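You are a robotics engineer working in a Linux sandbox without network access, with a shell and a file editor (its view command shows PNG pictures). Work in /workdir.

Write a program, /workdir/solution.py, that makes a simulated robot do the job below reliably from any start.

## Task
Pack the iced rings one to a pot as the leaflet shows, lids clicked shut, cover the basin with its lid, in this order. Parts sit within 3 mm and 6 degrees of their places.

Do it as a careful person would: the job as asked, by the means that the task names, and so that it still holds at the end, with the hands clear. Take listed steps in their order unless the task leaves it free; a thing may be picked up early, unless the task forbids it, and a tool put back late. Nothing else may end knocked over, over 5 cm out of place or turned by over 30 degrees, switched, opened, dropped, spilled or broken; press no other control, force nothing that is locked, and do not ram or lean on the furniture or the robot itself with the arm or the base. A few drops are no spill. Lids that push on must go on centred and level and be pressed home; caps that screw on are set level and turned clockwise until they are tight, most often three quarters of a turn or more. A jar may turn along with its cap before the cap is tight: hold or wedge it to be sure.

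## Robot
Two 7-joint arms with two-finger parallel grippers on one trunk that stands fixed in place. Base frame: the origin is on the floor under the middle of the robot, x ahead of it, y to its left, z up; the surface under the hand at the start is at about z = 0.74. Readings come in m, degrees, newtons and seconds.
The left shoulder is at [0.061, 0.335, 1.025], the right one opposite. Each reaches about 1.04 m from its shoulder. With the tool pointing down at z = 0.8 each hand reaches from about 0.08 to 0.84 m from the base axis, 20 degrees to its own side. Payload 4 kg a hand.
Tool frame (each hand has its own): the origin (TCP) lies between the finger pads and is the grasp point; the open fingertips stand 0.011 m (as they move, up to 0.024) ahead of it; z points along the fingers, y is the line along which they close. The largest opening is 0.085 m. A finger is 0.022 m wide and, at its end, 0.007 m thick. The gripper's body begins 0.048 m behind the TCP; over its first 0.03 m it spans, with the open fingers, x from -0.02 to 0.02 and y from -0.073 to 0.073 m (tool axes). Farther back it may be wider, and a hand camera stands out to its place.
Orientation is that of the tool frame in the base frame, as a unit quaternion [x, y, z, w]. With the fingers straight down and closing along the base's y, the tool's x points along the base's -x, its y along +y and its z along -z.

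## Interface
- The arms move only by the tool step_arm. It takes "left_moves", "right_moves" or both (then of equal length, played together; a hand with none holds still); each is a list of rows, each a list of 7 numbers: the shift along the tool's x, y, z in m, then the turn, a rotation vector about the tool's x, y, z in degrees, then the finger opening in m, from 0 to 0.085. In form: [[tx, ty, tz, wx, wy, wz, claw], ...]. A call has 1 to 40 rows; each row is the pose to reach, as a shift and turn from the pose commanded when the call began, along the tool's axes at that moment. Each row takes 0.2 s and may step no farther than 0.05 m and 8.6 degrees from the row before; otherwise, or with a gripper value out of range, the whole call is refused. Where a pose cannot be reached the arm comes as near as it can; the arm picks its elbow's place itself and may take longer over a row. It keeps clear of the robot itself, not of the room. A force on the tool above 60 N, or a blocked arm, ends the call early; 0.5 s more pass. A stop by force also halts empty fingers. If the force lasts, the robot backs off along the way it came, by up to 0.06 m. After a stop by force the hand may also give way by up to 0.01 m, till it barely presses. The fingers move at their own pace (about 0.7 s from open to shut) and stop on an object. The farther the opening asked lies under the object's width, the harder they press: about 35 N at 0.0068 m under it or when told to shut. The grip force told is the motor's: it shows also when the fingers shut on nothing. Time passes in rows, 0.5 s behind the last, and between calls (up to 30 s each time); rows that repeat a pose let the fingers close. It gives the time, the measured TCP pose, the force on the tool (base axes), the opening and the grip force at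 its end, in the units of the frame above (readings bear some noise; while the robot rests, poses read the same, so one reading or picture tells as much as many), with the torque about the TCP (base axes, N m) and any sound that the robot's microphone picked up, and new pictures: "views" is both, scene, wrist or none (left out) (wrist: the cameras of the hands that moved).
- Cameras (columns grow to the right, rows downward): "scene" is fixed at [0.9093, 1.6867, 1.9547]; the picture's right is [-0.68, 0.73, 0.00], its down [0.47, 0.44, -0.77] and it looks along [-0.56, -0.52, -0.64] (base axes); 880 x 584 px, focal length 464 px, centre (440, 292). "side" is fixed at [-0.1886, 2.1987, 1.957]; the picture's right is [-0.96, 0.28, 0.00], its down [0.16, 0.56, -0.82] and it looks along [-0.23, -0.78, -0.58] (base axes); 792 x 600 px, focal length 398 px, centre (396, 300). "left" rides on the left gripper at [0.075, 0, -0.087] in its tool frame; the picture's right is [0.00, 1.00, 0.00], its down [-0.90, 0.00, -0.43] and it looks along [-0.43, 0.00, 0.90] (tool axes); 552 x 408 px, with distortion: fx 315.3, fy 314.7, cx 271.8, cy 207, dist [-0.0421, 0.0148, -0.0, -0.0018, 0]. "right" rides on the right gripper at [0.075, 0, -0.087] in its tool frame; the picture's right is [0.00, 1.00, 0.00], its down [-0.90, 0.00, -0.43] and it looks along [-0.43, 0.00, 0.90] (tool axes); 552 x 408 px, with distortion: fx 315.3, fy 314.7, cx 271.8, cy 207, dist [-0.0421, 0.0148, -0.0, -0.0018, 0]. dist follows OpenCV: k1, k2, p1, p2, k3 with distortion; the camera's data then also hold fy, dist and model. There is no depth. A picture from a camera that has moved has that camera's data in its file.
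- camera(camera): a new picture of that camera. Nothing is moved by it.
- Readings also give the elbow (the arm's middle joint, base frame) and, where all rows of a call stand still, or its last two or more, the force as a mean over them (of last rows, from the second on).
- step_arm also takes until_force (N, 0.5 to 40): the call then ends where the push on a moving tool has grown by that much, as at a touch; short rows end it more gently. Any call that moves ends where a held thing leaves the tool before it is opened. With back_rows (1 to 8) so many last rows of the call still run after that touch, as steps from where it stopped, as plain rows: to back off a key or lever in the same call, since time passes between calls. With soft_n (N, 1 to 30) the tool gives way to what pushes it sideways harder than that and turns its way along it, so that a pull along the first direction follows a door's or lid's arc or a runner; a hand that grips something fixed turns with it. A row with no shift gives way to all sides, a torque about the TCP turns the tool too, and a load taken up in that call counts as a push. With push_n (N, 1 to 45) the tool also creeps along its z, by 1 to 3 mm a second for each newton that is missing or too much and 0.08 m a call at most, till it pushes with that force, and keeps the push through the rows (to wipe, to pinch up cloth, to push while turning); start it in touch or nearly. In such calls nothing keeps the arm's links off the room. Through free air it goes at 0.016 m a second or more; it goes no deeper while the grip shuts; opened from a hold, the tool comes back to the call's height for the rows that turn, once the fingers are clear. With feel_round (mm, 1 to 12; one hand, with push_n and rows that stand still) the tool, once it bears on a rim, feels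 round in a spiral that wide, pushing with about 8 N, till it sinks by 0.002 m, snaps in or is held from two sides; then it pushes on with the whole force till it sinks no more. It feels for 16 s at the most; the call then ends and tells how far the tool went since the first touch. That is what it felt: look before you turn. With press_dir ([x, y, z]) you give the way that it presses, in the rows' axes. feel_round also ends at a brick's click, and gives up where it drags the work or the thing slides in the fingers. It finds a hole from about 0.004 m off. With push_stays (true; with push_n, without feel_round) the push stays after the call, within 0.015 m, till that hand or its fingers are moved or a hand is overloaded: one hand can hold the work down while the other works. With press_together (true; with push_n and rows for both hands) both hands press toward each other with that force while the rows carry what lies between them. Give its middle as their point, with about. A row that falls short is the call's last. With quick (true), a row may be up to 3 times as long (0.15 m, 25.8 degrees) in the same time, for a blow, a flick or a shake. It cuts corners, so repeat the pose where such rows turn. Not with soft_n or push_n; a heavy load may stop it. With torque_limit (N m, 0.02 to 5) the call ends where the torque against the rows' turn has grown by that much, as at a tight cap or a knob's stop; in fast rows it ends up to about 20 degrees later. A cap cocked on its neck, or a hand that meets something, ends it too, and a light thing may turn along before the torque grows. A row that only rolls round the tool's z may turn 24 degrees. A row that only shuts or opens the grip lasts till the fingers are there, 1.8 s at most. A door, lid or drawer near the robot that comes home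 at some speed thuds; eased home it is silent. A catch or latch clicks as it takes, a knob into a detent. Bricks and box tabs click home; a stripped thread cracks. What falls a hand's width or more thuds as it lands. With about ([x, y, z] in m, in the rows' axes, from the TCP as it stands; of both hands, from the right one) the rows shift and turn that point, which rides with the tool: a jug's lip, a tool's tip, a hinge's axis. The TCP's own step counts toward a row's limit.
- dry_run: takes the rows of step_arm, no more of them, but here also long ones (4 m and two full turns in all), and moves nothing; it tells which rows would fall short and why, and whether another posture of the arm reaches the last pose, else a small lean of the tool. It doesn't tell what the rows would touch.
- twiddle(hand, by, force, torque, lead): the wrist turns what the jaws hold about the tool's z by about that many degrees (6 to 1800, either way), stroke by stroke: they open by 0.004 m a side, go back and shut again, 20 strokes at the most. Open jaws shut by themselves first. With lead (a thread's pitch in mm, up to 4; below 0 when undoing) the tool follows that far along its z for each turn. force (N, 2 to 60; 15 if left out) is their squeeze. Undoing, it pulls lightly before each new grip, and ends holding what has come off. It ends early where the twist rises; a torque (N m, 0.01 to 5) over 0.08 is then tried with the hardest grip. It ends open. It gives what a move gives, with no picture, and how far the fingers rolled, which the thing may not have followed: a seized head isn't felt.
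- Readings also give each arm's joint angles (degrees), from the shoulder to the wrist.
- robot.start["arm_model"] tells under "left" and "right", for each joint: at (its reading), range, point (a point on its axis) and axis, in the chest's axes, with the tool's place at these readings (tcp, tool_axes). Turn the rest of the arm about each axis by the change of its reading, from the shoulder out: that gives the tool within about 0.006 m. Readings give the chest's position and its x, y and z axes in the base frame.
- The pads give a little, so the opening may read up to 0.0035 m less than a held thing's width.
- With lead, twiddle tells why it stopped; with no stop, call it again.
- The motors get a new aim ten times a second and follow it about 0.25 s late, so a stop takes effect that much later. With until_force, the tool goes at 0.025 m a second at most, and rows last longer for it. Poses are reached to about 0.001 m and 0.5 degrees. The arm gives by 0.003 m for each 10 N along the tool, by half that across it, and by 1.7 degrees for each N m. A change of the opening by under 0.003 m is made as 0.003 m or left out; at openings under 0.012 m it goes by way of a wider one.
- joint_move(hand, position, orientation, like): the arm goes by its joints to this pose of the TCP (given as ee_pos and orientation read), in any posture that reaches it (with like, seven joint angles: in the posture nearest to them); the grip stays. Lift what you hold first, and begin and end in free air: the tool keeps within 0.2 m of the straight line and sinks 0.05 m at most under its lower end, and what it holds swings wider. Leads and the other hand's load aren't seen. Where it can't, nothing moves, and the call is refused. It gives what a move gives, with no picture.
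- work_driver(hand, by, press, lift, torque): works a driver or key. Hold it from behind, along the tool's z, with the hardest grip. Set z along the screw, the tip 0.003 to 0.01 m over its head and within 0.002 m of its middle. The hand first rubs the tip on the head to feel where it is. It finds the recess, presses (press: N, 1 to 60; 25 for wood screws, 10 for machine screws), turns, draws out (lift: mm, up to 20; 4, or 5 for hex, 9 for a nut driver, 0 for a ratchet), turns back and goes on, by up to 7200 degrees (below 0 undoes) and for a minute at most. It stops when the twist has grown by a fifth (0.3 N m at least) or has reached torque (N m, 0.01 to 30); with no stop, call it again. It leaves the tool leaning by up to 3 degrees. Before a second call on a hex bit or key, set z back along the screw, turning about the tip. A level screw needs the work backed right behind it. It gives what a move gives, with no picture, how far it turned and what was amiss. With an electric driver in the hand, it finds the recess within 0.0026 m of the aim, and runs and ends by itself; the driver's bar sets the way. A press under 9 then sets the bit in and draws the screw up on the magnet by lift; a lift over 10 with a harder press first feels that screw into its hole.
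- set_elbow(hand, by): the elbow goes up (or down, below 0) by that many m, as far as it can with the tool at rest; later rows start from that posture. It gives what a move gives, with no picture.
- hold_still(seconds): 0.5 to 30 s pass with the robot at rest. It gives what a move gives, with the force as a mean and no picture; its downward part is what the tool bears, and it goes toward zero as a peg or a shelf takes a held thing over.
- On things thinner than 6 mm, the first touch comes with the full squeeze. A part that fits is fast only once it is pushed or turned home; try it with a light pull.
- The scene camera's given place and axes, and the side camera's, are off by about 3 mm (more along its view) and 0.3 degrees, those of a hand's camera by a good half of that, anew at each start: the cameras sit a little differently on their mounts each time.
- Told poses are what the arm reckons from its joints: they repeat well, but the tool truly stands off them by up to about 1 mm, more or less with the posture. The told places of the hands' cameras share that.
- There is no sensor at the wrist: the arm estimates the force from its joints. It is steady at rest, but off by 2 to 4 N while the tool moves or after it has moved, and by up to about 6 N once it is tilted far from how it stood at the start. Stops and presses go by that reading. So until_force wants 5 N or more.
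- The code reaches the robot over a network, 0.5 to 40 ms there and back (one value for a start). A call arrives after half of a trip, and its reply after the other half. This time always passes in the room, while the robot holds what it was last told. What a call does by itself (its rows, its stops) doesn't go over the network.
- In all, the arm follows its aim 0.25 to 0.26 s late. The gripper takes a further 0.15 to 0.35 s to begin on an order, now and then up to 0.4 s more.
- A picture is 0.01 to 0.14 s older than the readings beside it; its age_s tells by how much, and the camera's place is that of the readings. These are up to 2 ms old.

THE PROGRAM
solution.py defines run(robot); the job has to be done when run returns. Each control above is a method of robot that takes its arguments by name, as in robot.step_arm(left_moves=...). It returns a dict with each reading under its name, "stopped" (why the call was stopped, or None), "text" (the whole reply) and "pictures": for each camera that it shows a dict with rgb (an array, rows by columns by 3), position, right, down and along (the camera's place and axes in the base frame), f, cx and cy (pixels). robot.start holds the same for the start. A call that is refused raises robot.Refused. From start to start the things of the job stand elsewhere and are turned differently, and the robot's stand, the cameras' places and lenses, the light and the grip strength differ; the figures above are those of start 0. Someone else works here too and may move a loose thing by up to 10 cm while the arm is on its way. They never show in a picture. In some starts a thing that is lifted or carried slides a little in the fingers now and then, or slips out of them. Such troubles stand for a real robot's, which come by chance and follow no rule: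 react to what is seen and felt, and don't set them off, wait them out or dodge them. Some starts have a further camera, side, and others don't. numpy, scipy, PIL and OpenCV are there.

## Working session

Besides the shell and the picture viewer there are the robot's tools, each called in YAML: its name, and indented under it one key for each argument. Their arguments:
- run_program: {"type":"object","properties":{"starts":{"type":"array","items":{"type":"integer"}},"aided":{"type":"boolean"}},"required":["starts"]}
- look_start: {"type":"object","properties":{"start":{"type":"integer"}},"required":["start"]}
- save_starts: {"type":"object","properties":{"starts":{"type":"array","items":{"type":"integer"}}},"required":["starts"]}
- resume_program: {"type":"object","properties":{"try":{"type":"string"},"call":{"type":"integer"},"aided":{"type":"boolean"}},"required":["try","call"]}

Start 0 reads:
time_s: 0.0
left_ee_pos: [0.4126, 0.494, 1.1128]
left_orientation: [0.0, 1.0, 0.001, 0.002]
left_contact_force: [0.0, 0.0, 0.0]
left_wrist_torque: [0.0, 0.0, 0.0]
left_width: 0.0851
left_finger_force: 0.0
left_joint angles: [7.4, 11.2, 41.2, 84.0, -7.4, 87.3, -146.4]
left_elbow: [0.1462, 0.3259, 1.437]
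right_ee_pos: [0.376, -0.0095, 1.0047]
right_orientation: [0.0, 1.0, 0.0, 0.0]
right_contact_force: [0.0, 0.0, 0.0]
right_wrist_torque: [0.0, 0.0, 0.0]
right_width: 0.0851
right_finger_force: 0.1
right_joint angles: [44.4, 21.4, -1.2, 87.7, 0.5, 71.0, 134.3]
right_elbow: [0.173, -0.2269, 1.417]
chest position: [0.0001, -0.0001, 1.0249]
chest axes: [[1.0, 0.0, 0.0], [0.0, 1.0, 0.0], [0.0, 0.0, 1.0]]
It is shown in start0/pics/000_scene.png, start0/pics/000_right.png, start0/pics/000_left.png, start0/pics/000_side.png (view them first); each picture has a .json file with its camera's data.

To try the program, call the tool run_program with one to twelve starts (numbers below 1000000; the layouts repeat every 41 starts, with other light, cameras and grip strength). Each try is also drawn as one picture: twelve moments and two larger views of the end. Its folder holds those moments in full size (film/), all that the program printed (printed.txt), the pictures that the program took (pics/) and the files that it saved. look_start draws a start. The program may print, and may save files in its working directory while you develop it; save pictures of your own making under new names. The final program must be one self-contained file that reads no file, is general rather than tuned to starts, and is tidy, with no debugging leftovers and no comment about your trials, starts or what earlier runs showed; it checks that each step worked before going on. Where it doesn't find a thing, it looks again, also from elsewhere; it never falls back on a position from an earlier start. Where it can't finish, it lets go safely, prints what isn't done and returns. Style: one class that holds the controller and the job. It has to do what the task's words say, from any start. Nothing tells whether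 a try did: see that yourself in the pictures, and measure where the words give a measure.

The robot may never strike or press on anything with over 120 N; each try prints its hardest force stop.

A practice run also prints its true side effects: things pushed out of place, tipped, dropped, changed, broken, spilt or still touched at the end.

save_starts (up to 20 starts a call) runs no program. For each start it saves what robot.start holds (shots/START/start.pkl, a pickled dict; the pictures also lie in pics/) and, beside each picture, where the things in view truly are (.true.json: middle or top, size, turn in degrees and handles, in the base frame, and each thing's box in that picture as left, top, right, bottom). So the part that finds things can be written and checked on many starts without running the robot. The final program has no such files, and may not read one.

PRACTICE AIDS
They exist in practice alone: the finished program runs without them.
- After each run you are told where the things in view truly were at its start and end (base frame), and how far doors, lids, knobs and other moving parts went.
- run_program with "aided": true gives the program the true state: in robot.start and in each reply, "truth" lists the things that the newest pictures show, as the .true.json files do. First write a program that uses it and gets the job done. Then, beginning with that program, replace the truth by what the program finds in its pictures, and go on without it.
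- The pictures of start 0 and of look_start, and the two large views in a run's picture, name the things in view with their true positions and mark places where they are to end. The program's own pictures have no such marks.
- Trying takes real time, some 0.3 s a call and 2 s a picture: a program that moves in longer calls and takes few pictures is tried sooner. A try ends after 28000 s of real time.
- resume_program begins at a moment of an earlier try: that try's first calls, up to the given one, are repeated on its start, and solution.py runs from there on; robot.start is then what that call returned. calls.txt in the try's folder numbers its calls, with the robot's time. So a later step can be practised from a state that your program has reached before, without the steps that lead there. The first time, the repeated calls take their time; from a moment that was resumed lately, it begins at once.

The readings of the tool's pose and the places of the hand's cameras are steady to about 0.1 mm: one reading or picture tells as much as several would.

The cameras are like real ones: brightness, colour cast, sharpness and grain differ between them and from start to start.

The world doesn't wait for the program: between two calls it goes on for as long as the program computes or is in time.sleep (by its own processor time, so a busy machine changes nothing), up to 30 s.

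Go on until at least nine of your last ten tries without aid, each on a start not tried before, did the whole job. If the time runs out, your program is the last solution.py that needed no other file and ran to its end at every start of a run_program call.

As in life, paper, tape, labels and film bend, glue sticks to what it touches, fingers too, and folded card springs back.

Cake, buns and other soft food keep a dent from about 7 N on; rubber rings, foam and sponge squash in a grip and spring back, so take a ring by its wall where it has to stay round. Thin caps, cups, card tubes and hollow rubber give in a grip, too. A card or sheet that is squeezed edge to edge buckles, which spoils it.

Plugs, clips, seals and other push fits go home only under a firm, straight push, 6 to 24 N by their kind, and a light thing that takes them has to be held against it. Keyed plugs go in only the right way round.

```bash
cd /workdir; ls -laR . | head -60; nproc; free -g; python3 -V; for f in start0/pics/*.json; do echo $f; cat $f; echo; done
```

```text
.:
total 16
drwxr-xr-x  4 agent agent 4096 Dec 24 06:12 .
drwxr-xr-x 22 root  root  4096 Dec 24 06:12 ..
drwxr-xr-x  2 agent agent 4096 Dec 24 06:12 pics
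drwxr-xr-x  3 agent agent 4096 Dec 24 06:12 start0

./pics:
total 8
drwxr-xr-x 2 agent agent 4096 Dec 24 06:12 .
drwxr-xr-x 4 agent agent 4096 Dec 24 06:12 ..

./start0:
total 12
drwxr-xr-x 3 agent agent 4096 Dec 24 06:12 .
drwxr-xr-x 4 agent agent 4096 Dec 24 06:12 ..
drwxr-xr-x 2 agent agent 4096 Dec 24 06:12 pics

./start0/pics:
total 2196
drwxr-xr-x 2 agent agent   4096 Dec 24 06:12 .
drwxr-xr-x 3 agent agent   4096 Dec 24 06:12 ..
-rw-r--r-- 1 agent agent    271 Jan  1  1970 000_left.json
-rw-r--r-- 1 agent agent 345884 Jan  1  1970 000_left.png
-rw-r--r-- 1 agent agent    272 Jan  1  1970 000_right.json
-rw-r--r-- 1 agent agent 275632 Jan  1  1970 000_right.png
-rw-r--r-- 1 agent agent    198 Jan  1  1970 000_scene.json
-rw-r--r-- 1 agent agent 796787 Jan  1  1970 000_scene.png
-rw-r--r-- 1 agent agent    196 Jan  1  1970 000_side.json
-rw-r--r-- 1 agent agent 795352 Jan  1  1970 000_side.png
2
               total        used        free      shared  buff/cache   available
Mem:               3           0           3           0           0           3
Swap:              0           0           0
Python 3.13.15
start0/pics/000_left.json
{"position": [0.3369, 0.4926, 1.2003], "right": [0.0009, 1.0, 0.0015], "down": [0.9012, -0.0014, 0.4333], "along": [0.4333, 0.001, -0.9012], "f": 315.3, "cx": 271.8, "cy": 207.0, "fy": 314.7, "dist": [-0.0421, 0.0148, -0.0, -0.0018, 0], "model": "radial", "age_s": 0.115}
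start0/pics/000_right.json
{"position": [0.301, -0.0097, 1.0917], "right": [0.0003, 1.0, 0.0002], "down": [0.9029, -0.0003, 0.4298], "along": [0.4298, 0.0002, -0.9029], "f": 315.3, "cx": 271.8, "cy": 207.0, "fy": 314.7, "dist": [-0.0421, 0.0148, -0.0, -0.0018, 0], "model": "radial", "age_s": 0.121}
start0/pics/000_scene.json
{"position": [0.9093, 1.6867, 1.9547], "right": [-0.6814, 0.7319, 0.0], "down": [0.4693, 0.4369, -0.7674], "along": [-0.5617, -0.5229, -0.6412], "f": 463.5, "cx": 440.0, "cy": 292.0, "age_s": 0.112}
start0/pics/000_side.json
{"position": [-0.1886, 2.1987, 1.957], "right": [-0.959, 0.2835, 0.0], "down": [0.1641, 0.555, -0.8155], "along": [-0.2312, -0.7821, -0.5787], "f": 398.3, "cx": 396.0, "cy": 300.0, "age_s": 0.125}
```

View /workdir/start0/pics/000_scene.png

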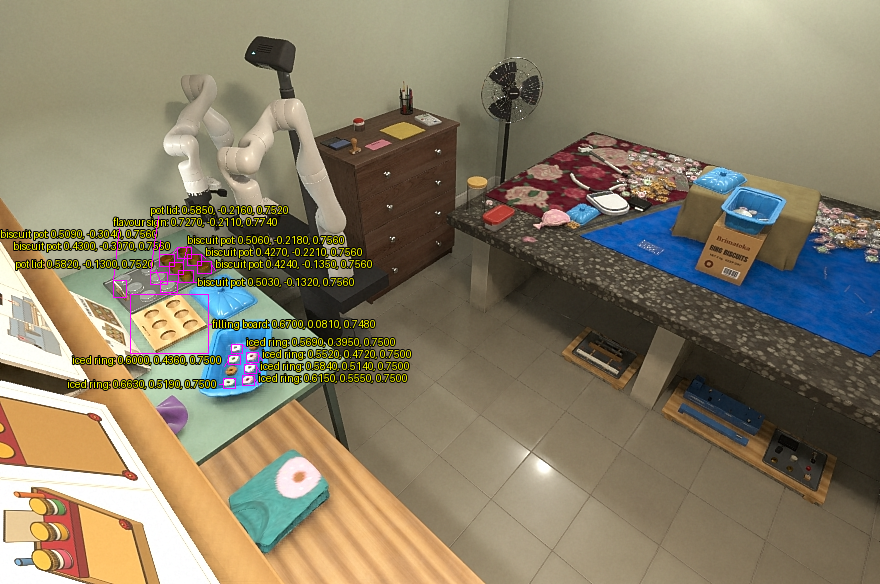

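View /workdir/start0/pics/000_right.png

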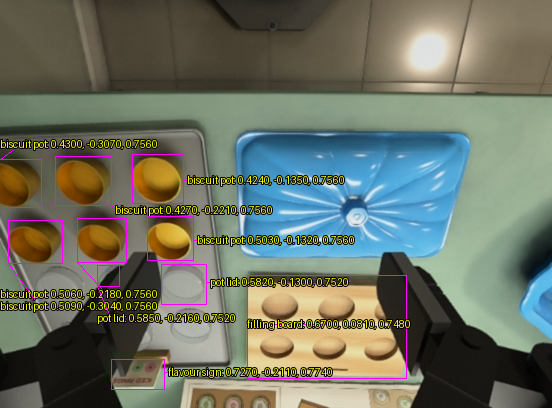

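View /workdir/start0/pics/000_left.png

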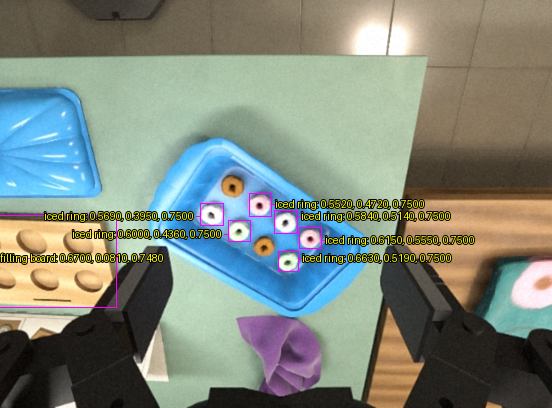

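View /workdir/start0/pics/000_side.png

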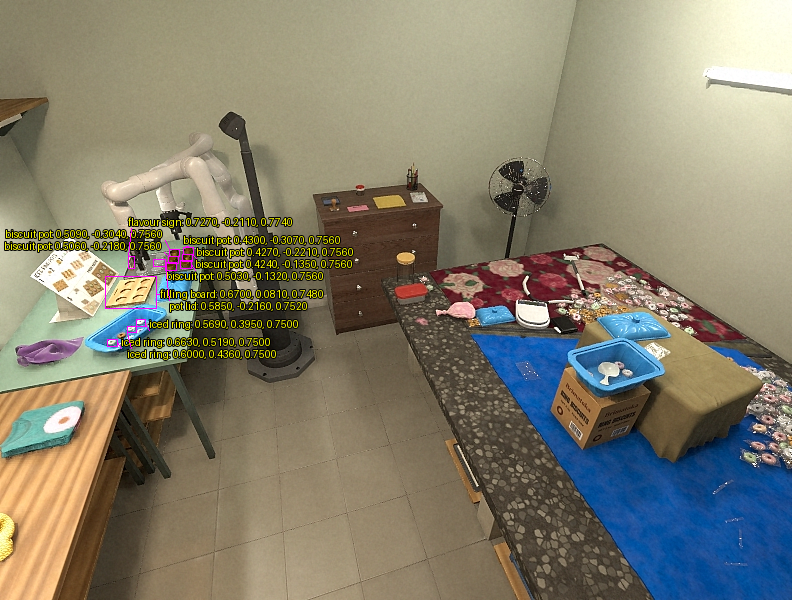

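save_starts:
  starts: [0,1,2,3,4,5,6,7,8,9,10,11,12,13,14,15,16,17,18,19]

```text
shots/0: start.pkl, pics/000_scene.true.json, pics/000_right.true.json, pics/000_left.true.json, pics/000_side.true.json
shots/1: start.pkl, pics/000_scene.true.json, pics/000_right.true.json, pics/000_left.true.json, pics/000_side.true.json
shots/2: start.pkl, pics/000_scene.true.json, pics/000_right.true.json, pics/000_left.true.json, pics/000_side.true.json
shots/3: start.pkl, pics/000_scene.true.json, pics/000_right.true.json, pics/000_left.true.json, pics/000_side.true.json
shots/4: start.pkl, pics/000_scene.true.json, pics/000_right.true.json, pics/000_left.true.json, pics/000_side.true.json
shots/5: start.pkl, pics/000_scene.true.json, pics/000_right.true.json, pics/000_left.true.json, pics/000_side.true.json
shots/6: start.pkl, pics/000_scene.true.json, pics/000_right.true.json, pics/000_left.true.json, pics/000_side.true.json
shots/7: start.pkl, pics/000_scene.true.json, pics/000_right.true.json, pics/000_left.true.json, pics/000_side.true.json
shots/8: start.pkl, pics/000_scene.true.json, pics/000_right.true.json, pics/000_left.true.json, pics/000_side.true.json
shots/9: start.pkl, pics/000_scene.true.json, pics/000_right.true.json, pics/000_left.true.json, pics/000_side.true.json
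shots/10: start.pkl, pics/000_scene.true.json, pics/000_right.true.json, pics/000_left.true.json, pics/000_side.true.json
shots/11: start.pkl, pics/000_scene.true.json, pics/000_right.true.json, pics/000_left.true.json, pics/000_side.true.json
shots/12: start.pkl, pics/000_scene.true.json, pics/000_right.true.json, pics/000_left.true.json, pics/000_side.true.json
shots/13: start.pkl, pics/000_scene.true.json, pics/000_right.true.json, pics/000_left.true.json, pics/000_side.true.json
shots/14: start.pkl, pics/000_scene.true.json, pics/000_right.true.json, pics/000_left.true.json, pics/000_side.true.json
shots/15: start.pkl, pics/000_scene.true.json, pics/000_right.true.json, pics/000_left.true.json, pics/000_side.true.json
shots/16: start.pkl, pics/000_scene.true.json, pics/000_right.true.json, pics/000_left.true.json, pics/000_side.true.json
shots/17: start.pkl, pics/000_scene.true.json, pics/000_right.true.json, pics/000_left.true.json, pics/000_side.true.json
shots/18: start.pkl, pics/000_scene.true.json, pics/000_right.true.json, pics/000_left.true.json, pics/000_side.true.json
shots/19: start.pkl, pics/000_scene.true.json, pics/000_right.true.json, pics/000_left.true.json, pics/000_side.true.json
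```

look_start:
  start: 1

```text
time_s: 0.0
left_ee_pos: [0.4706, 0.4144, 1.0046]
left_orientation: [0.001, 1.0, 0.0, 0.001]
left_contact_force: [0.0, 0.0, 0.0]
left_wrist_torque: [0.0, 0.0, 0.0]
left_width: 0.0853
left_finger_force: 0.0
left_joint angles: [24.1, 21.6, 50.4, 94.9, -17.4, 71.7, -150.1]
left_elbow: [0.2079, 0.272, 1.4141]
right_ee_pos: [0.4559, -0.0639, 1.1071]
right_orientation: [0.0, 1.0, 0.001, 0.001]
right_contact_force: [0.0, 0.0, 0.0]
right_wrist_torque: [0.0, 0.0, 0.0]
right_width: 0.0853
right_finger_force: 0.0
right_joint angles: [25.3, 23.4, -14.2, 66.4, 5.6, 90.7, 141.8]
right_elbow: [0.2131, -0.2641, 1.4109]
chest position: [0.0001, 0.0001, 1.0248]
chest axes: [[1.0, 0.0004, 0.0], [-0.0004, 1.0, 0.0], [0.0, 0.0, 1.0]]
pictures: runs/002_start1/pics/000_scene.png, runs/002_start1/pics/000_right.png, runs/002_start1/pics/000_left.png, runs/002_start1/pics/000_side.png
```

```bash
cd /workdir; ls -R shots/0 runs; for f in shots/0/pics/*.true.json; do echo $f; cat $f; echo; done; python3 -c "
import pickle
s=pickle.load(open('shots/0/start.pkl','rb'))
for k,v in s.items():
    if k=='pictures':
        for c,p in v.items(): print(c,{a:(b.shape if a=='rgb' else b) for a,b in p.items()})
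    else: print(k,v)
"
```

```text
runs:
002_start1

runs/002_start1:
pics

runs/002_start1/pics:
000_left.json
000_left.png
000_right.json
000_right.png
000_scene.json
000_scene.png
000_side.json
000_side.png

shots/0:
pics
start.pkl

shots/0/pics:
000_left.json
000_left.png
000_left.true.json
000_right.json
000_right.png
000_right.true.json
000_scene.json
000_scene.png
000_scene.true.json
000_side.json
000_side.png
000_side.true.json
shots/0/pics/000_left.true.json
{"time_s": 0.0, "things": [{"name": "filling board", "centre": [0.67, 0.081, 0.748], "size": [0.25, 0.184, 0.017], "yaw": -92.0, "tilt": 0, "foot_top_z": [0.74, 0.757], "box": [-16, 215, 116, 307]}, {"name": "biscuit pot", "centre": [0.424, -0.135, 0.756], "size": [0.053, 0.052, 0.025], "yaw": -88.0, "tilt": 0, "foot_top_z": [0.744, 0.769]}, {"name": "iced ring", "centre": [0.552, 0.472, 0.75], "size": [0.037, 0.037, 0.015], "yaw": 143.0, "tilt": 0, "foot_top_z": [0.743, 0.758], "box": [249, 193, 271, 216]}, {"name": "biscuit pot", "centre": [0.427, -0.221, 0.756], "size": [0.053, 0.052, 0.025], "yaw": -88.0, "tilt": 0, "foot_top_z": [0.744, 0.769]}, {"name": "iced ring", "centre": [0.663, 0.519, 0.75], "size": [0.037, 0.037, 0.015], "yaw": -167.0, "tilt": 0, "foot_top_z": [0.743, 0.758], "box": [278, 251, 298, 271]}, {"name": "biscuit pot", "centre": [0.43, -0.307, 0.756], "size": [0.053, 0.052, 0.025], "yaw": -88.0, "tilt": 0, "foot_top_z": [0.744, 0.769]}, {"name": "iced ring", "centre": [0.584, 0.514, 0.75], "size": [0.037, 0.037, 0.015], "yaw": -117.0, "tilt": 0, "foot_top_z": [0.743, 0.758], "box": [274, 210, 297, 233]}, {"name": "biscuit pot", "centre": [0.503, -0.132, 0.756], "size": [0.053, 0.052, 0.025], "yaw": -88.0, "tilt": 0, "foot_top_z": [0.744, 0.769]}, {"name": "iced ring", "centre": [0.569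, 0.395, 0.75], "size": [0.037, 0.037, 0.015], "yaw": -67.0, "tilt": 0, "foot_top_z": [0.743, 0.758], "box": [200, 203, 223, 225]}, {"name": "biscuit pot", "centre": [0.506, -0.218, 0.756], "size": [0.053, 0.052, 0.025], "yaw": -88.0, "tilt": 0, "foot_top_z": [0.744, 0.769]}, {"name": "iced ring", "centre": [0.615, 0.555, 0.75], "size": [0.037, 0.037, 0.015], "yaw": -17.0, "tilt": 0, "foot_top_z": [0.743, 0.758], "box": [299, 227, 321, 248]}, {"name": "biscuit pot", "centre": [0.509, -0.304, 0.756], "size": [0.053, 0.052, 0.025], "yaw": -88.0, "tilt": 0, "foot_top_z": [0.744, 0.769]}, {"name": "iced ring", "centre": [0.6, 0.436, 0.75], "size": [0.037, 0.037, 0.015], "yaw": 33.0, "tilt": 0, "foot_top_z": [0.743, 0.758], "box": [228, 220, 250, 241]}, {"name": "flavour sign", "centre": [0.727, -0.211, 0.774], "size": [0.07, 0.003, 0.06], "yaw": -88.0, "tilt": 0, "foot_top_z": [0.744, 0.804]}, {"name": "pot lid", "centre": [0.582, -0.13, 0.752], "size": [0.059, 0.059, 0.016], "yaw": -88.0, "tilt": 0, "foot_top_z": [0.744, 0.76]}, {"name": "pot lid", "centre": [0.585, -0.216, 0.752], "size": [0.059, 0.059, 0.016], "yaw": -88.0, "tilt": 0, "foot_top_z": [0.744, 0.76]}]}
shots/0/pics/000_right.true.json
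{"time_s": 0.0, "things": [{"name": "filling board", "centre": [0.67, 0.081, 0.748], "size": [0.25, 0.184, 0.017], "yaw": -92.0, "tilt": 0, "foot_top_z": [0.74, 0.757], "box": [247, 275, 406, 378]}, {"name": "biscuit pot", "centre": [0.424, -0.135, 0.756], "size": [0.053, 0.052, 0.025], "yaw": -88.0, "tilt": 0, "foot_top_z": [0.744, 0.769], "box": [132, 154, 183, 203]}, {"name": "iced ring", "centre": [0.552, 0.472, 0.75], "size": [0.037, 0.037, 0.015], "yaw": 143.0, "tilt": 0, "foot_top_z": [0.743, 0.758]}, {"name": "biscuit pot", "centre": [0.427, -0.221, 0.756], "size": [0.053, 0.052, 0.025], "yaw": -88.0, "tilt": 0, "foot_top_z": [0.744, 0.769], "box": [55, 156, 111, 205]}, {"name": "iced ring", "centre": [0.663, 0.519, 0.75], "size": [0.037, 0.037, 0.015], "yaw": -167.0, "tilt": 0, "foot_top_z": [0.743, 0.758]}, {"name": "biscuit pot", "centre": [0.43, -0.307, 0.756], "size": [0.053, 0.052, 0.025], "yaw": -88.0, "tilt": 0, "foot_top_z": [0.744, 0.769], "box": [-16, 159, 41, 207]}, {"name": "iced ring", "centre": [0.584, 0.514, 0.75], "size": [0.037, 0.037, 0.015], "yaw": -117.0, "tilt": 0, "foot_top_z": [0.743, 0.758]}, {"name": "biscuit pot", "centre": [0.503, -0.132, 0.756], "size": [0.053, 0.052, 0.025], "yaw": -88.0, "tilt": 0, "foot_top_z": [0.744, 0.769], "box": [147, 216, 193, 260]}, {"name": "iced ring", "centre": [0.569, 0.395, 0.75], "size": [0.037, 0.037, 0.015], "yaw": -67.0, "tilt": 0, "foot_top_z": [0.743, 0.758]}, {"name": "biscuit pot", "centre": [0.506, -0.218, 0.756], "size": [0.053, 0.052, 0.025], "yaw": -88.0, "tilt": 0, "foot_top_z": [0.744, 0.769], "box": [77, 218, 126, 262]}, {"name": "iced ring", "centre": [0.615, 0.555, 0.75], "size": [0.037, 0.037, 0.015], "yaw": -17.0, "tilt": 0, "foot_top_z": [0.743, 0.758]}, {"name": "biscuit pot", "centre":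 [0.509, -0.304, 0.756], "size": [0.053, 0.052, 0.025], "yaw": -88.0, "tilt": 0, "foot_top_z": [0.744, 0.769], "box": [8, 220, 62, 263]}, {"name": "iced ring", "centre": [0.6, 0.436, 0.75], "size": [0.037, 0.037, 0.015], "yaw": 33.0, "tilt": 0, "foot_top_z": [0.743, 0.758]}, {"name": "flavour sign", "centre": [0.727, -0.211, 0.774], "size": [0.07, 0.003, 0.06], "yaw": -88.0, "tilt": 0, "foot_top_z": [0.744, 0.804], "box": [111, 359, 164, 389]}, {"name": "pot lid", "centre": [0.582, -0.13, 0.752], "size": [0.059, 0.059, 0.016], "yaw": -88.0, "tilt": 0, "foot_top_z": [0.744, 0.76], "box": [161, 264, 206, 304]}, {"name": "pot lid", "centre": [0.585, -0.216, 0.752], "size": [0.059, 0.059, 0.016], "yaw": -88.0, "tilt": 0, "foot_top_z": [0.744, 0.76], "box": [97, 265, 119, 286]}]}
shots/0/pics/000_scene.true.json
{"time_s": 0.0, "things": [{"name": "filling board", "centre": [0.67, 0.081, 0.748], "size": [0.25, 0.184, 0.017], "yaw": -92.0, "tilt": 0, "foot_top_z": [0.74, 0.757], "box": [130, 294, 208, 353]}, {"name": "biscuit pot", "centre": [0.424, -0.135, 0.756], "size": [0.053, 0.052, 0.025], "yaw": -88.0, "tilt": 0, "foot_top_z": [0.744, 0.769], "box": [197, 261, 211, 273]}, {"name": "iced ring", "centre": [0.552, 0.472, 0.75], "size": [0.037, 0.037, 0.015], "yaw": 143.0, "tilt": 0, "foot_top_z": [0.743, 0.758], "box": [246, 352, 258, 362]}, {"name": "biscuit pot", "centre": [0.427, -0.221, 0.756], "size": [0.053, 0.052, 0.025], "yaw": -88.0, "tilt": 0, "foot_top_z": [0.744, 0.769], "box": [187, 254, 201, 265]}, {"name": "iced ring", "centre": [0.663, 0.519, 0.75], "size": [0.037, 0.037, 0.015], "yaw": -167.0, "tilt": 0, "foot_top_z": [0.743, 0.758], "box": [223, 378, 235, 388]}, {"name": "biscuit pot", "centre": [0.43, -0.307, 0.756], "size": [0.053, 0.052, 0.025], "yaw":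 -88.0, "tilt": 0, "foot_top_z": [0.744, 0.769], "box": [177, 247, 191, 258]}, {"name": "iced ring", "centre": [0.584, 0.514, 0.75], "size": [0.037, 0.037, 0.015], "yaw": -117.0, "tilt": 0, "foot_top_z": [0.743, 0.758], "box": [244, 364, 256, 373]}, {"name": "biscuit pot", "centre": [0.503, -0.132, 0.756], "size": [0.053, 0.052, 0.025], "yaw": -88.0, "tilt": 0, "foot_top_z": [0.744, 0.769], "box": [178, 270, 193, 282]}, {"name": "iced ring", "centre": [0.569, 0.395, 0.75], "size": [0.037, 0.037, 0.015], "yaw": -67.0, "tilt": 0, "foot_top_z": [0.743, 0.758], "box": [231, 344, 242, 353]}, {"name": "biscuit pot", "centre": [0.506, -0.218, 0.756], "size": [0.053, 0.052, 0.025], "yaw": -88.0, "tilt": 0, "foot_top_z": [0.744, 0.769], "box": [169, 262, 183, 274]}, {"name": "iced ring", "centre": [0.615, 0.555, 0.75], "size": [0.037, 0.037, 0.015], "yaw": -17.0, "tilt": 0, "foot_top_z": [0.743, 0.758], "box": [242, 375, 254, 385]}, {"name": "biscuit pot", "centre": [0.509, -0.304, 0.756], "size": [0.053, 0.052, 0.025], "yaw": -88.0, "tilt": 0, "foot_top_z": [0.744, 0.769], "box": [159, 254, 174, 266]}, {"name": "iced ring", "centre": [0.6, 0.436, 0.75], "size": [0.037, 0.037, 0.015], "yaw": 33.0, "tilt": 0, "foot_top_z": [0.743, 0.758], "box": [228, 355, 240, 364]}, {"name": "flavour sign", "centre": [0.727, -0.211, 0.774], "size": [0.07, 0.003, 0.06], "yaw": -88.0, "tilt": 0, "foot_top_z": [0.744, 0.804], "box": [113, 280, 126, 297]}, {"name": "pot lid", "centre": [0.582, -0.13, 0.752], "size": [0.059, 0.059, 0.016], "yaw": -88.0, "tilt": 0, "foot_top_z": [0.744, 0.76], "box": [160, 281, 177, 292]}, {"name": "pot lid", "centre": [0.585, -0.216, 0.752], "size": [0.059, 0.059, 0.016], "yaw": -88.0, "tilt": 0, "foot_top_z": [0.744, 0.76], "box": [150, 272, 167, 284]}]}
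shots/0/pics/000_side.true.json
{"time_s": 0.0, "things": [{"name": "filling board", "centre": [0.67, 0.081, 0.748], "size": [0.25, 0.184, 0.017], "yaw": -92.0, "tilt": 0, "foot_top_z": [0.74, 0.757], "box": [105, 276, 156, 308]}, {"name": "biscuit pot", "centre": [0.424, -0.135, 0.756], "size": [0.053, 0.052, 0.025], "yaw": -88.0, "tilt": 0, "foot_top_z": [0.744, 0.769], "box": [180, 260, 191, 268]}, {"name": "iced ring", "centre": [0.552, 0.472, 0.75], "size": [0.037, 0.037, 0.015], "yaw": 143.0, "tilt": 0, "foot_top_z": [0.743, 0.758]}, {"name": "biscuit pot", "centre": [0.427, -0.221, 0.756], "size": [0.053, 0.052, 0.025], "yaw": -88.0, "tilt": 0, "foot_top_z": [0.744, 0.769], "box": [182, 254, 192, 261]}, {"name": "iced ring", "centre": [0.663, 0.519, 0.75], "size": [0.037, 0.037, 0.015], "yaw": -167.0, "tilt": 0, "foot_top_z": [0.743, 0.758], "box": [107, 339, 117, 346]}, {"name": "biscuit pot", "centre": [0.43, -0.307, 0.756], "size": [0.053, 0.052, 0.025], "yaw": -88.0, "tilt": 0, "foot_top_z": [0.744, 0.769], "box": [183, 247, 193, 254]}, {"name": "iced ring", "centre": [0.584, 0.514, 0.75], "size": [0.037, 0.037, 0.015], "yaw": -117.0, "tilt": 0, "foot_top_z": [0.743, 0.758]}, {"name": "biscuit pot", "centre": [0.503, -0.132, 0.756], "size": [0.053, 0.052, 0.025], "yaw": -88.0, "tilt": 0, "foot_top_z": [0.744, 0.769], "box": [166, 262, 176, 270]}, {"name": "iced ring", "centre": [0.569, 0.395, 0.75], "size": [0.037, 0.037, 0.015], "yaw": -67.0, "tilt": 0, "foot_top_z": [0.743, 0.758], "box": [136, 319, 145, 326]}, {"name": "biscuit pot", "centre": [0.506, -0.218, 0.756], "size": [0.053, 0.052, 0.025], "yaw": -88.0, "tilt": 0, "foot_top_z": [0.744, 0.769], "box": [168, 256, 178, 263]}, {"name": "iced ring", "centre": [0.615, 0.555, 0.75], "size": [0.037, 0.037,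 0.015], "yaw": -17.0, "tilt": 0, "foot_top_z": [0.743, 0.758]}, {"name": "biscuit pot", "centre": [0.509, -0.304, 0.756], "size": [0.053, 0.052, 0.025], "yaw": -88.0, "tilt": 0, "foot_top_z": [0.744, 0.769], "box": [169, 249, 179, 256]}, {"name": "iced ring", "centre": [0.6, 0.436, 0.75], "size": [0.037, 0.037, 0.015], "yaw": 33.0, "tilt": 0, "foot_top_z": [0.743, 0.758], "box": [127, 326, 136, 332]}, {"name": "flavour sign", "centre": [0.727, -0.211, 0.774], "size": [0.07, 0.003, 0.06], "yaw": -88.0, "tilt": 0, "foot_top_z": [0.744, 0.804], "box": [128, 256, 134, 268]}, {"name": "pot lid", "centre": [0.582, -0.13, 0.752], "size": [0.059, 0.059, 0.016], "yaw": -88.0, "tilt": 0, "foot_top_z": [0.744, 0.76]}, {"name": "pot lid", "centre": [0.585, -0.216, 0.752], "size": [0.059, 0.059, 0.016], "yaw": -88.0, "tilt": 0, "foot_top_z": [0.744, 0.76], "box": [153, 259, 165, 266]}]}
stopped None
text time_s: 0.0
left_ee_pos: [0.4126, 0.494, 1.1128]
left_orientation: [0.0, 1.0, 0.001, 0.002]
left_contact_force: [0.0, 0.0, 0.0]
left_wrist_torque: [0.0, 0.0, 0.0]
left_width: 0.0851
left_finger_force: 0.0
left_joint angles: [7.4, 11.2, 41.2, 84.0, -7.4, 87.3, -146.4]
left_elbow: [0.1462, 0.3259, 1.437]
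right_ee_pos: [0.376, -0.0095, 1.0047]
right_orientation: [0.0, 1.0, 0.0, 0.0]
right_contact_force: [0.0, 0.0, 0.0]
right_wrist_torque: [0.0, 0.0, 0.0]
right_width: 0.0851
right_finger_force: 0.1
right_joint angles: [44.4, 21.4, -1.2, 87.7, 0.5, 71.0, 134.3]
right_elbow: [0.173, -0.2269, 1.417]
chest position: [0.0001, -0.0001, 1.0249]
chest axes: [[1.0, 0.0, 0.0], [0.0, 1.0, 0.0], [0.0, 0.0, 1.0]]
time_s 0.0
left_ee_pos [0.4126, 0.494, 1.1128]
left_orientation [0.0, 1.0, 0.001, 0.002]
left_contact_force [0.0, 0.0, 0.0]
left_wrist_torque [0.0, 0.0, 0.0]
left_width 0.0851
left_finger_force 0.0
left_joint angles [7.4, 11.2, 41.2, 84.0, -7.4, 87.3, -146.4]
left_elbow [0.1462, 0.3259, 1.437]
right_ee_pos [0.376, -0.0095, 1.0047]
right_orientation [0.0, 1.0, 0.0, 0.0]
right_contact_force [0.0, 0.0, 0.0]
right_wrist_torque [0.0, 0.0, 0.0]
right_width 0.0851
right_finger_force 0.1
right_joint angles [44.4, 21.4, -1.2, 87.7, 0.5, 71.0, 134.3]
right_elbow [0.173, -0.2269, 1.417]
chest position [0.0001, -0.0001, 1.0249]
chest axes [[1.0, 0.0, 0.0], [0.0, 1.0, 0.0], [0.0, 0.0, 1.0]]
scene {'position': array([0.9093, 1.6867, 1.9547]), 'right': array([-0.6814,  0.7319,  0.    ]), 'down': array([ 0.4693,  0.4369, -0.7674]), 'along': array([-0.5617, -0.5229, -0.6412]), 'f': 463.5, 'cx': 440.0, 'cy': 292.0, 'age_s': 0.112, 'rgb': (584, 880, 3)}
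right {'position': array([ 0.301 , -0.0097,  1.0917]), 'right': array([3.e-04, 1.e+00, 2.e-04]), 'down': array([ 9.029e-01, -3.000e-04,  4.298e-01]), 'along': array([ 4.298e-01,  2.000e-04, -9.029e-01]), 'f': 315.3, 'cx': 271.8, 'cy': 207.0, 'fy': 314.7, 'dist': array([-0.0421,  0.0148, -0.    , -0.0018,  0.    ]), 'model': 'radial', 'age_s': 0.121, 'rgb': (408, 552, 3)}
left {'position': array([0.3369, 0.4926, 1.2003]), 'right': array([9.0e-04, 1.0e+00, 1.5e-03]), 'down': array([ 0.9012, -0.0014,  0.4333]), 'along': array([ 0.4333,  0.001 , -0.9012]), 'f': 315.3, 'cx': 271.8, 'cy': 207.0, 'fy': 314.7, 'dist': array([-0.0421,  0.0148, -0.    , -0.0018,  0.    ]), 'model': 'radial', 'age_s': 0.115, 'rgb': (408, 552, 3)}
side {'position': array([-0.1886,  2.1987,  1.957 ]), 'right': array([-0.959 ,  0.2835,  0.    ]), 'down': array([ 0.1641,  0.555 , -0.8155]), 'along': array([-0.2312, -0.7821, -0.5787]), 'f': 398.3, 'cx': 396.0, 'cy': 300.0, 'age_s': 0.125, 'rgb': (600, 792, 3)}
arm_model {'left': {'at': [7.41, 11.19, 41.17, 84.05, -7.42, 87.29, -146.44], 'range': [[-175.0, 175.0], [-126.0, 126.0], [-175.0, 175.0], [2.0, 145.0], [-175.0, 175.0], [-117.0, 117.0], [-175.0, 175.0]], 'point': [[0.06, 0.33, -0.1284], [0.0607, 0.3353, 0.0], [0.102, 0.3364, 0.2064], [0.146, 0.3258, 0.4119], [0.323, 0.4356, 0.402], [0.4113, 0.4939, 0.3974], [0.4121, 0.4939, 0.23]], 'axis': [[0.0, 0.0, -1.0], [0.129, 0.9916, 0.0], [0.1925, -0.025, 0.981], [-0.5433, 0.8297, 0.1278], [0.8327, 0.552, -0.0436], [-0.5526, 0.8335, -0.0013], [0.0039, 0.001, -1.0]], 'slides': [False, False, False, False, False, False, False], 'tcp': [0.4126, 0.4941, 0.0879], 'tool_axes': [[-1.0, 0.0003, -0.0039], [0.0003, 1.0, 0.001], [0.0039, 0.001, -1.0]]}, 'right': {'at': [44.38, 21.37, -1.24, 87.68, 0.48, 70.96, 134.32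], 'range': [[-175.0, 175.0], [-126.0, 126.0], [-175.0, 175.0], [2.0, 145.0], [-175.0, 175.0], [-117.0, 117.0], [-175.0, 175.0]], 'point': [[0.06, -0.33, -0.1284], [0.0638, -0.3338, 0.0], [0.123, -0.2848, 0.1959], [0.1732, -0.2267, 0.3919], [0.3063, -0.0812, 0.3239], [0.3761, -0.0095, 0.2893], [0.376, -0.0094, 0.1219]], 'axis': [[0.0, 0.0, 1.0], [-0.6995, 0.7147, 0.0], [-0.2604, -0.2549, -0.9313], [-0.7137, 0.7004, 0.0079], [-0.6603, -0.6764, 0.3264], [-0.7156, 0.6985, 0.0], [0.0001, 0.0002, 1.0]], 'slides': [False, False, False, False, False, False, False], 'tcp': [0.376, -0.0094, -0.0202], 'tool_axes': [[-1.0, -0.0002, 0.0001], [-0.0002, 1.0, -0.0002], [-0.0001, -0.0002, -1.0]]}}
```

save_starts:
  starts: [20,21,22,23,24,25,26,27,28,29,30,31,32,33,34,35,36,37,38,39]

```text
shots/20: start.pkl, pics/000_scene.true.json, pics/000_right.true.json, pics/000_left.true.json, pics/000_side.true.json
shots/21: start.pkl, pics/000_scene.true.json, pics/000_right.true.json, pics/000_left.true.json, pics/000_side.true.json
shots/22: start.pkl, pics/000_scene.true.json, pics/000_right.true.json, pics/000_left.true.json, pics/000_side.true.json
shots/23: start.pkl, pics/000_scene.true.json, pics/000_right.true.json, pics/000_left.true.json, pics/000_side.true.json
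shots/24: start.pkl, pics/000_scene.true.json, pics/000_right.true.json, pics/000_left.true.json, pics/000_side.true.json
shots/25: start.pkl, pics/000_scene.true.json, pics/000_right.true.json, pics/000_left.true.json, pics/000_side.true.json
shots/26: start.pkl, pics/000_scene.true.json, pics/000_right.true.json, pics/000_left.true.json, pics/000_side.true.json
shots/27: start.pkl, pics/000_scene.true.json, pics/000_right.true.json, pics/000_left.true.json, pics/000_side.true.json
shots/28: start.pkl, pics/000_scene.true.json, pics/000_right.true.json, pics/000_left.true.json, pics/000_side.true.json
shots/29: start.pkl, pics/000_scene.true.json, pics/000_right.true.json, pics/000_left.true.json, pics/000_side.true.json
shots/30: start.pkl, pics/000_scene.true.json, pics/000_right.true.json, pics/000_left.true.json, pics/000_side.true.json
shots/31: start.pkl, pics/000_scene.true.json, pics/000_right.true.json, pics/000_left.true.json, pics/000_side.true.json
shots/32: start.pkl, pics/000_scene.true.json, pics/000_right.true.json, pics/000_left.true.json, pics/000_side.true.json
shots/33: start.pkl, pics/000_scene.true.json, pics/000_right.true.json, pics/000_left.true.json, pics/000_side.true.json
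shots/34: start.pkl, pics/000_scene.true.json, pics/000_right.true.json, pics/000_left.true.json, pics/000_side.true.json
shots/35: start.pkl, pics/000_scene.true.json, pics/000_right.true.json, pics/000_left.true.json, pics/000_side.true.json
shots/36: start.pkl, pics/000_scene.true.json, pics/000_right.true.json, pics/000_left.true.json, pics/000_side.true.json
shots/37: start.pkl, pics/000_scene.true.json, pics/000_right.true.json, pics/000_left.true.json, pics/000_side.true.json
shots/38: start.pkl, pics/000_scene.true.json, pics/000_right.true.json, pics/000_left.true.json, pics/000_side.true.json
shots/39: start.pkl, pics/000_scene.true.json, pics/000_right.true.json, pics/000_left.true.json, pics/000_side.true.json
```

```bash
cd /workdir; mkdir -p dev v; cat > dev/sheet.py <<'E'
import sys, pickle, numpy as np, cv2
def sheet(starts, out):
    rows=[]
    for s in starts:
        d=pickle.load(open(f'shots/{s}/start.pkl','rb'))
        p=d['pictures']
        sc=p['scene']['rgb']
        ims=[cv2.resize(sc,(615,408),interpolation=cv2.INTER_AREA),p['right']['rgb'],p['left']['rgb']]
        r=np.hstack(ims).copy()
        cv2.putText(r,str(s),(5,30),0,1,(255,255,0),2)
        rows.append(r)
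    cv2.imwrite(out,np.vstack(rows)[:,:,::-1])
sheet([int(a) for a in sys.argv[2:]],sys.argv[1])
E
python3 dev/sheet.py v/s1.png 0 1 2 3; python3 dev/sheet.py v/s2.png 4 5 6 7;  python3 dev/sheet.py v/s3.png 8 9 10 11
python3 - <<'E'
import json,pickle,numpy as np
for s in range(40):
    t=json.load(open(f'/workdir/shots/{s}/pics/000_left.true.json'))['things']
    d=pickle.load(open(f'/workdir/shots/{s}/start.pkl','rb'))
    from collections import Counter
    c=Counter(x['name'] for x in t)
    b=[x for x in t if x['name']=='filling board']
    P=np.array([x['centre'] for x in t if x['name']=='biscuit pot']);R=np.array([x['centre'] for x in t if x['name']=='iced ring'])
    print(s,dict(c),'board',b and (b[0]['centre'],b[0]['yaw'],b[0]['size']),'pots',P.mean(0).round(3) if len(P) else None,'rings',R.mean(0).round(3) if len(R) else None,list(d['pictures']))
E
```

```text
0 {'filling board': 1, 'biscuit pot': 6, 'iced ring': 6, 'flavour sign': 1, 'pot lid': 2} board ([0.67, 0.081, 0.748], -92.0, [0.25, 0.184, 0.017]) pots [ 0.466 -0.22   0.756] rings [0.597 0.482 0.75 ] ['scene', 'right', 'left', 'side']
1 {'filling board': 1, 'biscuit pot': 6, 'iced ring': 6, 'flavour sign': 1, 'pot lid': 2} board ([0.723, 0.061, 0.748], -91.0, [0.25, 0.184, 0.017]) pots [ 0.513 -0.266  0.756] rings [0.57 0.4  0.75] ['scene', 'right', 'left', 'side']
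2 {'filling board': 1, 'biscuit pot': 6, 'iced ring': 6, 'flavour sign': 1, 'pot lid': 2} board ([0.671, -0.013, 0.748], -87.0, [0.25, 0.184, 0.017]) pots [ 0.474 -0.341  0.756] rings [0.477 0.342 0.75 ] ['scene', 'right', 'left', 'side']
3 {'filling board': 1, 'biscuit pot': 6, 'iced ring': 6, 'flavour sign': 1, 'pot lid': 2} board ([0.679, 0.06, 0.748], -91.0, [0.25, 0.184, 0.017]) pots [ 0.459 -0.261  0.756] rings [0.52  0.388 0.75 ] ['scene', 'right', 'left', 'side']
4 {'filling board': 1, 'biscuit pot': 6, 'iced ring': 6, 'flavour sign': 1, 'pot lid': 2} board ([0.673, -0.073, 0.748], -88.0, [0.25, 0.184, 0.017]) pots [ 0.462 -0.399  0.756] rings [0.545 0.279 0.75 ] ['scene', 'right', 'left', 'side']
5 {'filling board': 1, 'biscuit pot': 6, 'iced ring': 6, 'flavour sign': 1, 'pot lid': 2} board ([0.773, 0.066, 0.748], -89.0, [0.25, 0.184, 0.017]) pots [ 0.569 -0.232  0.756] rings [0.652 0.453 0.75 ] ['scene', 'right', 'left', 'side']
6 {'filling board': 1, 'biscuit pot': 6, 'iced ring': 6, 'flavour sign': 1, 'pot lid': 2} board ([0.674, -0.018, 0.748], -87.0, [0.25, 0.184, 0.017]) pots [ 0.475 -0.348  0.756] rings [0.528 0.355 0.75 ] ['scene', 'right', 'left', 'side']
7 {'filling board': 1, 'biscuit pot': 6, 'iced ring': 6, 'flavour sign': 1, 'pot lid': 2} board ([0.665, 0.035, 0.748], -90.0, [0.25, 0.184, 0.017]) pots [ 0.461 -0.272  0.756] rings [0.495 0.395 0.75 ] ['scene', 'right', 'left', 'side']
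8 {'filling board': 1, 'biscuit pot': 6, 'iced ring': 6, 'flavour sign': 1, 'pot lid': 2} board ([0.718, 0.036, 0.748], -90.0, [0.25, 0.184, 0.017]) pots [ 0.502 -0.291  0.756] rings [0.669 0.406 0.75 ] ['scene', 'right', 'left', 'side']
9 {'filling board': 1, 'biscuit pot': 6, 'iced ring': 6, 'flavour sign': 1, 'pot lid': 2} board ([0.715, -0.065, 0.748], -90.0, [0.25, 0.184, 0.017]) pots [ 0.517 -0.377  0.756] rings [0.592 0.274 0.75 ] ['scene', 'right', 'left', 'side']
10 {'filling board': 1, 'biscuit pot': 6, 'iced ring': 6, 'flavour sign': 1, 'pot lid': 2} board ([0.665, -0.065, 0.748], -90.0, [0.25, 0.184, 0.017]) pots [ 0.464 -0.369  0.756] rings [0.524 0.322 0.75 ] ['scene', 'right', 'left', 'side']
11 {'filling board': 1, 'biscuit pot': 6, 'iced ring': 6, 'flavour sign': 1, 'pot lid': 2} board ([0.615, 0.035, 0.748], -90.0, [0.25, 0.184, 0.017]) pots [ 0.406 -0.259  0.756] rings [0.556 0.346 0.75 ] ['scene', 'right', 'left', 'side']
12 {'filling board': 1, 'biscuit pot': 6, 'iced ring': 6, 'flavour sign': 1, 'pot lid': 2} board ([0.67, -0.021, 0.748], -88.0, [0.25, 0.184, 0.017]) pots [ 0.462 -0.342  0.756] rings [0.511 0.331 0.75 ] ['scene', 'right', 'left', 'side']
13 {'filling board': 1, 'biscuit pot': 6, 'iced ring': 6, 'flavour sign': 1, 'pot lid': 2} board ([0.665, -0.015, 0.748], -90.0, [0.25, 0.184, 0.017]) pots [ 0.467 -0.336  0.756] rings [0.556 0.315 0.75 ] ['scene', 'right', 'left', 'side']
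14 {'filling board': 1, 'biscuit pot': 6, 'iced ring': 6, 'flavour sign': 1, 'pot lid': 2} board ([0.628, 0.135, 0.748], -89.0, [0.25, 0.184, 0.017]) pots [ 0.405 -0.242  0.756] rings [0.445 0.456 0.75 ] ['scene', 'right', 'left', 'side']
15 {'filling board': 1, 'biscuit pot': 6, 'iced ring': 6, 'flavour sign': 1, 'pot lid': 2} board ([0.776, 0.107, 0.748], -89.0, [0.25, 0.184, 0.017]) pots [ 0.566 -0.267  0.756] rings [0.671 0.465 0.75 ] ['scene', 'right', 'left', 'side']
16 {'filling board': 1, 'biscuit pot': 6, 'iced ring': 6, 'flavour sign': 1, 'pot lid': 2} board ([0.72, 0.096, 0.748], -93.0, [0.25, 0.184, 0.017]) pots [ 0.511 -0.226  0.756] rings [0.587 0.43  0.75 ] ['scene', 'right', 'left', 'side']
17 {'filling board': 1, 'biscuit pot': 6, 'iced ring': 6, 'flavour sign': 1, 'pot lid': 2} board ([0.672, 0.032, 0.748], -92.0, [0.25, 0.184, 0.017]) pots [ 0.455 -0.286  0.756] rings [0.608 0.372 0.75 ] ['scene', 'right', 'left', 'side']
18 {'filling board': 1, 'biscuit pot': 6, 'iced ring': 6, 'flavour sign': 1, 'pot lid': 2} board ([0.765, 0.035, 0.748], -90.0, [0.25, 0.184, 0.017]) pots [ 0.554 -0.279  0.756] rings [0.638 0.371 0.75 ] ['scene', 'right', 'left', 'side']
19 {'filling board': 1, 'biscuit pot': 6, 'iced ring': 6, 'flavour sign': 1, 'pot lid': 2} board ([0.726, -0.058, 0.748], -90.0, [0.25, 0.184, 0.017]) pots [ 0.516 -0.375  0.756] rings [0.679 0.324 0.75 ] ['scene', 'right', 'left', 'side']
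20 {'filling board': 1, 'biscuit pot': 6, 'iced ring': 6, 'flavour sign': 1, 'pot lid': 2} board ([0.776, 0.004, 0.748], -90.0, [0.25, 0.184, 0.017]) pots [ 0.554 -0.349  0.756] rings [0.643 0.373 0.75 ] ['scene', 'right', 'left', 'side']
21 {'filling board': 1, 'biscuit pot': 6, 'iced ring': 6, 'flavour sign': 1, 'pot lid': 2} board ([0.616, 0.028, 0.748], -89.0, [0.25, 0.184, 0.017]) pots [ 0.414 -0.284  0.756] rings [0.609 0.423 0.75 ] ['scene', 'right', 'left', 'side']
22 {'filling board': 1, 'biscuit pot': 6, 'iced ring': 6, 'flavour sign': 1, 'pot lid': 2} board ([0.715, 0.135, 0.748], -90.0, [0.25, 0.184, 0.017]) pots [ 0.509 -0.189  0.756] rings [0.687 0.505 0.75 ] ['scene', 'right', 'left', 'side']
23 {'filling board': 1, 'biscuit pot': 6, 'iced ring': 6, 'flavour sign': 1, 'pot lid': 2} board ([0.777, 0.121, 0.748], -89.0, [0.25, 0.184, 0.017]) pots [ 0.553 -0.189  0.756] rings [0.647 0.486 0.75 ] ['scene', 'right', 'left', 'side']
24 {'filling board': 1, 'biscuit pot': 6, 'iced ring': 6, 'flavour sign': 1, 'pot lid': 2} board ([0.675, 0.026, 0.748], -88.0, [0.25, 0.184, 0.017]) pots [ 0.462 -0.275  0.756] rings [0.543 0.388 0.75 ] ['scene', 'right', 'left', 'side']
25 {'filling board': 1, 'biscuit pot': 6, 'iced ring': 6, 'flavour sign': 1, 'pot lid': 2} board ([0.715, 0.035, 0.748], -90.0, [0.25, 0.184, 0.017]) pots [ 0.503 -0.298  0.756] rings [0.686 0.367 0.75 ] ['scene', 'right', 'left', 'side']
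26 {'filling board': 1, 'biscuit pot': 6, 'iced ring': 6, 'flavour sign': 1, 'pot lid': 2} board ([0.62, 0.074, 0.748], -93.0, [0.25, 0.184, 0.017]) pots [ 0.422 -0.236  0.756] rings [0.53  0.452 0.75 ] ['scene', 'right', 'left', 'side']
27 {'filling board': 1, 'biscuit pot': 6, 'iced ring': 6, 'flavour sign': 1, 'pot lid': 2} board ([0.73, -0.076, 0.748], -90.0, [0.25, 0.184, 0.017]) pots [ 0.506 -0.375  0.756] rings [0.607 0.28  0.75 ] ['scene', 'right', 'left', 'side']
28 {'filling board': 1, 'biscuit pot': 6, 'iced ring': 6, 'flavour sign': 1, 'pot lid': 2} board ([0.723, 0.073, 0.748], -94.0, [0.25, 0.184, 0.017]) pots [ 0.505 -0.248  0.756] rings [0.668 0.436 0.75 ] ['scene', 'right', 'left', 'side']
29 {'filling board': 1, 'biscuit pot': 6, 'iced ring': 6, 'flavour sign': 1, 'pot lid': 2} board ([0.719, -0.01, 0.748], -89.0, [0.25, 0.184, 0.017]) pots [ 0.505 -0.32   0.756] rings [0.576 0.321 0.75 ] ['scene', 'right', 'left', 'side']
30 {'filling board': 1, 'biscuit pot': 6, 'iced ring': 6, 'flavour sign': 1, 'pot lid': 2} board ([0.617, 0.075, 0.748], -89.0, [0.25, 0.184, 0.017]) pots [ 0.422 -0.24   0.756] rings [0.537 0.405 0.75 ] ['scene', 'right', 'left', 'side']
31 {'filling board': 1, 'biscuit pot': 6, 'iced ring': 6, 'flavour sign': 1, 'pot lid': 2} board ([0.771, 0.054, 0.748], -93.0, [0.25, 0.184, 0.017]) pots [ 0.567 -0.29   0.756] rings [0.655 0.399 0.75 ] ['scene', 'right', 'left', 'side']
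32 {'filling board': 1, 'biscuit pot': 6, 'iced ring': 6, 'flavour sign': 1, 'pot lid': 2} board ([0.665, 0.041, 0.748], -91.0, [0.25, 0.184, 0.017]) pots [ 0.462 -0.3    0.756] rings [0.615 0.42  0.75 ] ['scene', 'right', 'left', 'side']
33 {'filling board': 1, 'biscuit pot': 6, 'iced ring': 6, 'flavour sign': 1, 'pot lid': 2} board ([0.773, 0.05, 0.748], -86.0, [0.25, 0.184, 0.017]) pots [ 0.57  -0.248  0.756] rings [0.619 0.459 0.75 ] ['scene', 'right', 'left', 'side']
34 {'filling board': 1, 'biscuit pot': 6, 'iced ring': 6, 'flavour sign': 1, 'pot lid': 2} board ([0.729, 0.087, 0.748], -90.0, [0.25, 0.184, 0.017]) pots [ 0.513 -0.224  0.756] rings [0.653 0.451 0.75 ] ['scene', 'right', 'left', 'side']
35 {'filling board': 1, 'biscuit pot': 6, 'iced ring': 6, 'flavour sign': 1, 'pot lid': 2} board ([0.723, 0.039, 0.748], -93.0, [0.25, 0.184, 0.017]) pots [ 0.521 -0.272  0.756] rings [0.633 0.416 0.75 ] ['scene', 'right', 'left', 'side']
36 {'filling board': 1, 'biscuit pot': 6, 'iced ring': 6, 'flavour sign': 1, 'pot lid': 2} board ([0.78, 0.091, 0.748], -90.0, [0.25, 0.184, 0.017]) pots [ 0.558 -0.25   0.756] rings [0.655 0.424 0.75 ] ['scene', 'right', 'left', 'side']
37 {'filling board': 1, 'biscuit pot': 6, 'iced ring': 6, 'flavour sign': 1, 'pot lid': 2} board ([0.623, -0.024, 0.748], -91.0, [0.25, 0.184, 0.017]) pots [ 0.417 -0.347  0.756] rings [0.548 0.35  0.75 ] ['scene', 'right', 'left', 'side']
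38 {'filling board': 1, 'biscuit pot': 6, 'iced ring': 6, 'flavour sign': 1, 'pot lid': 2} board ([0.666, 0.059, 0.748], -91.0, [0.25, 0.184, 0.017]) pots [ 0.474 -0.264  0.756] rings [0.539 0.436 0.75 ] ['scene', 'right', 'left', 'side']
39 {'filling board': 1, 'biscuit pot': 6, 'iced ring': 6, 'flavour sign': 1, 'pot lid': 2} board ([0.673, -0.02, 0.748], -90.0, [0.25, 0.184, 0.017]) pots [ 0.468 -0.355  0.756] rings [0.547 0.327 0.75 ] ['scene', 'right', 'left', 'side']
```

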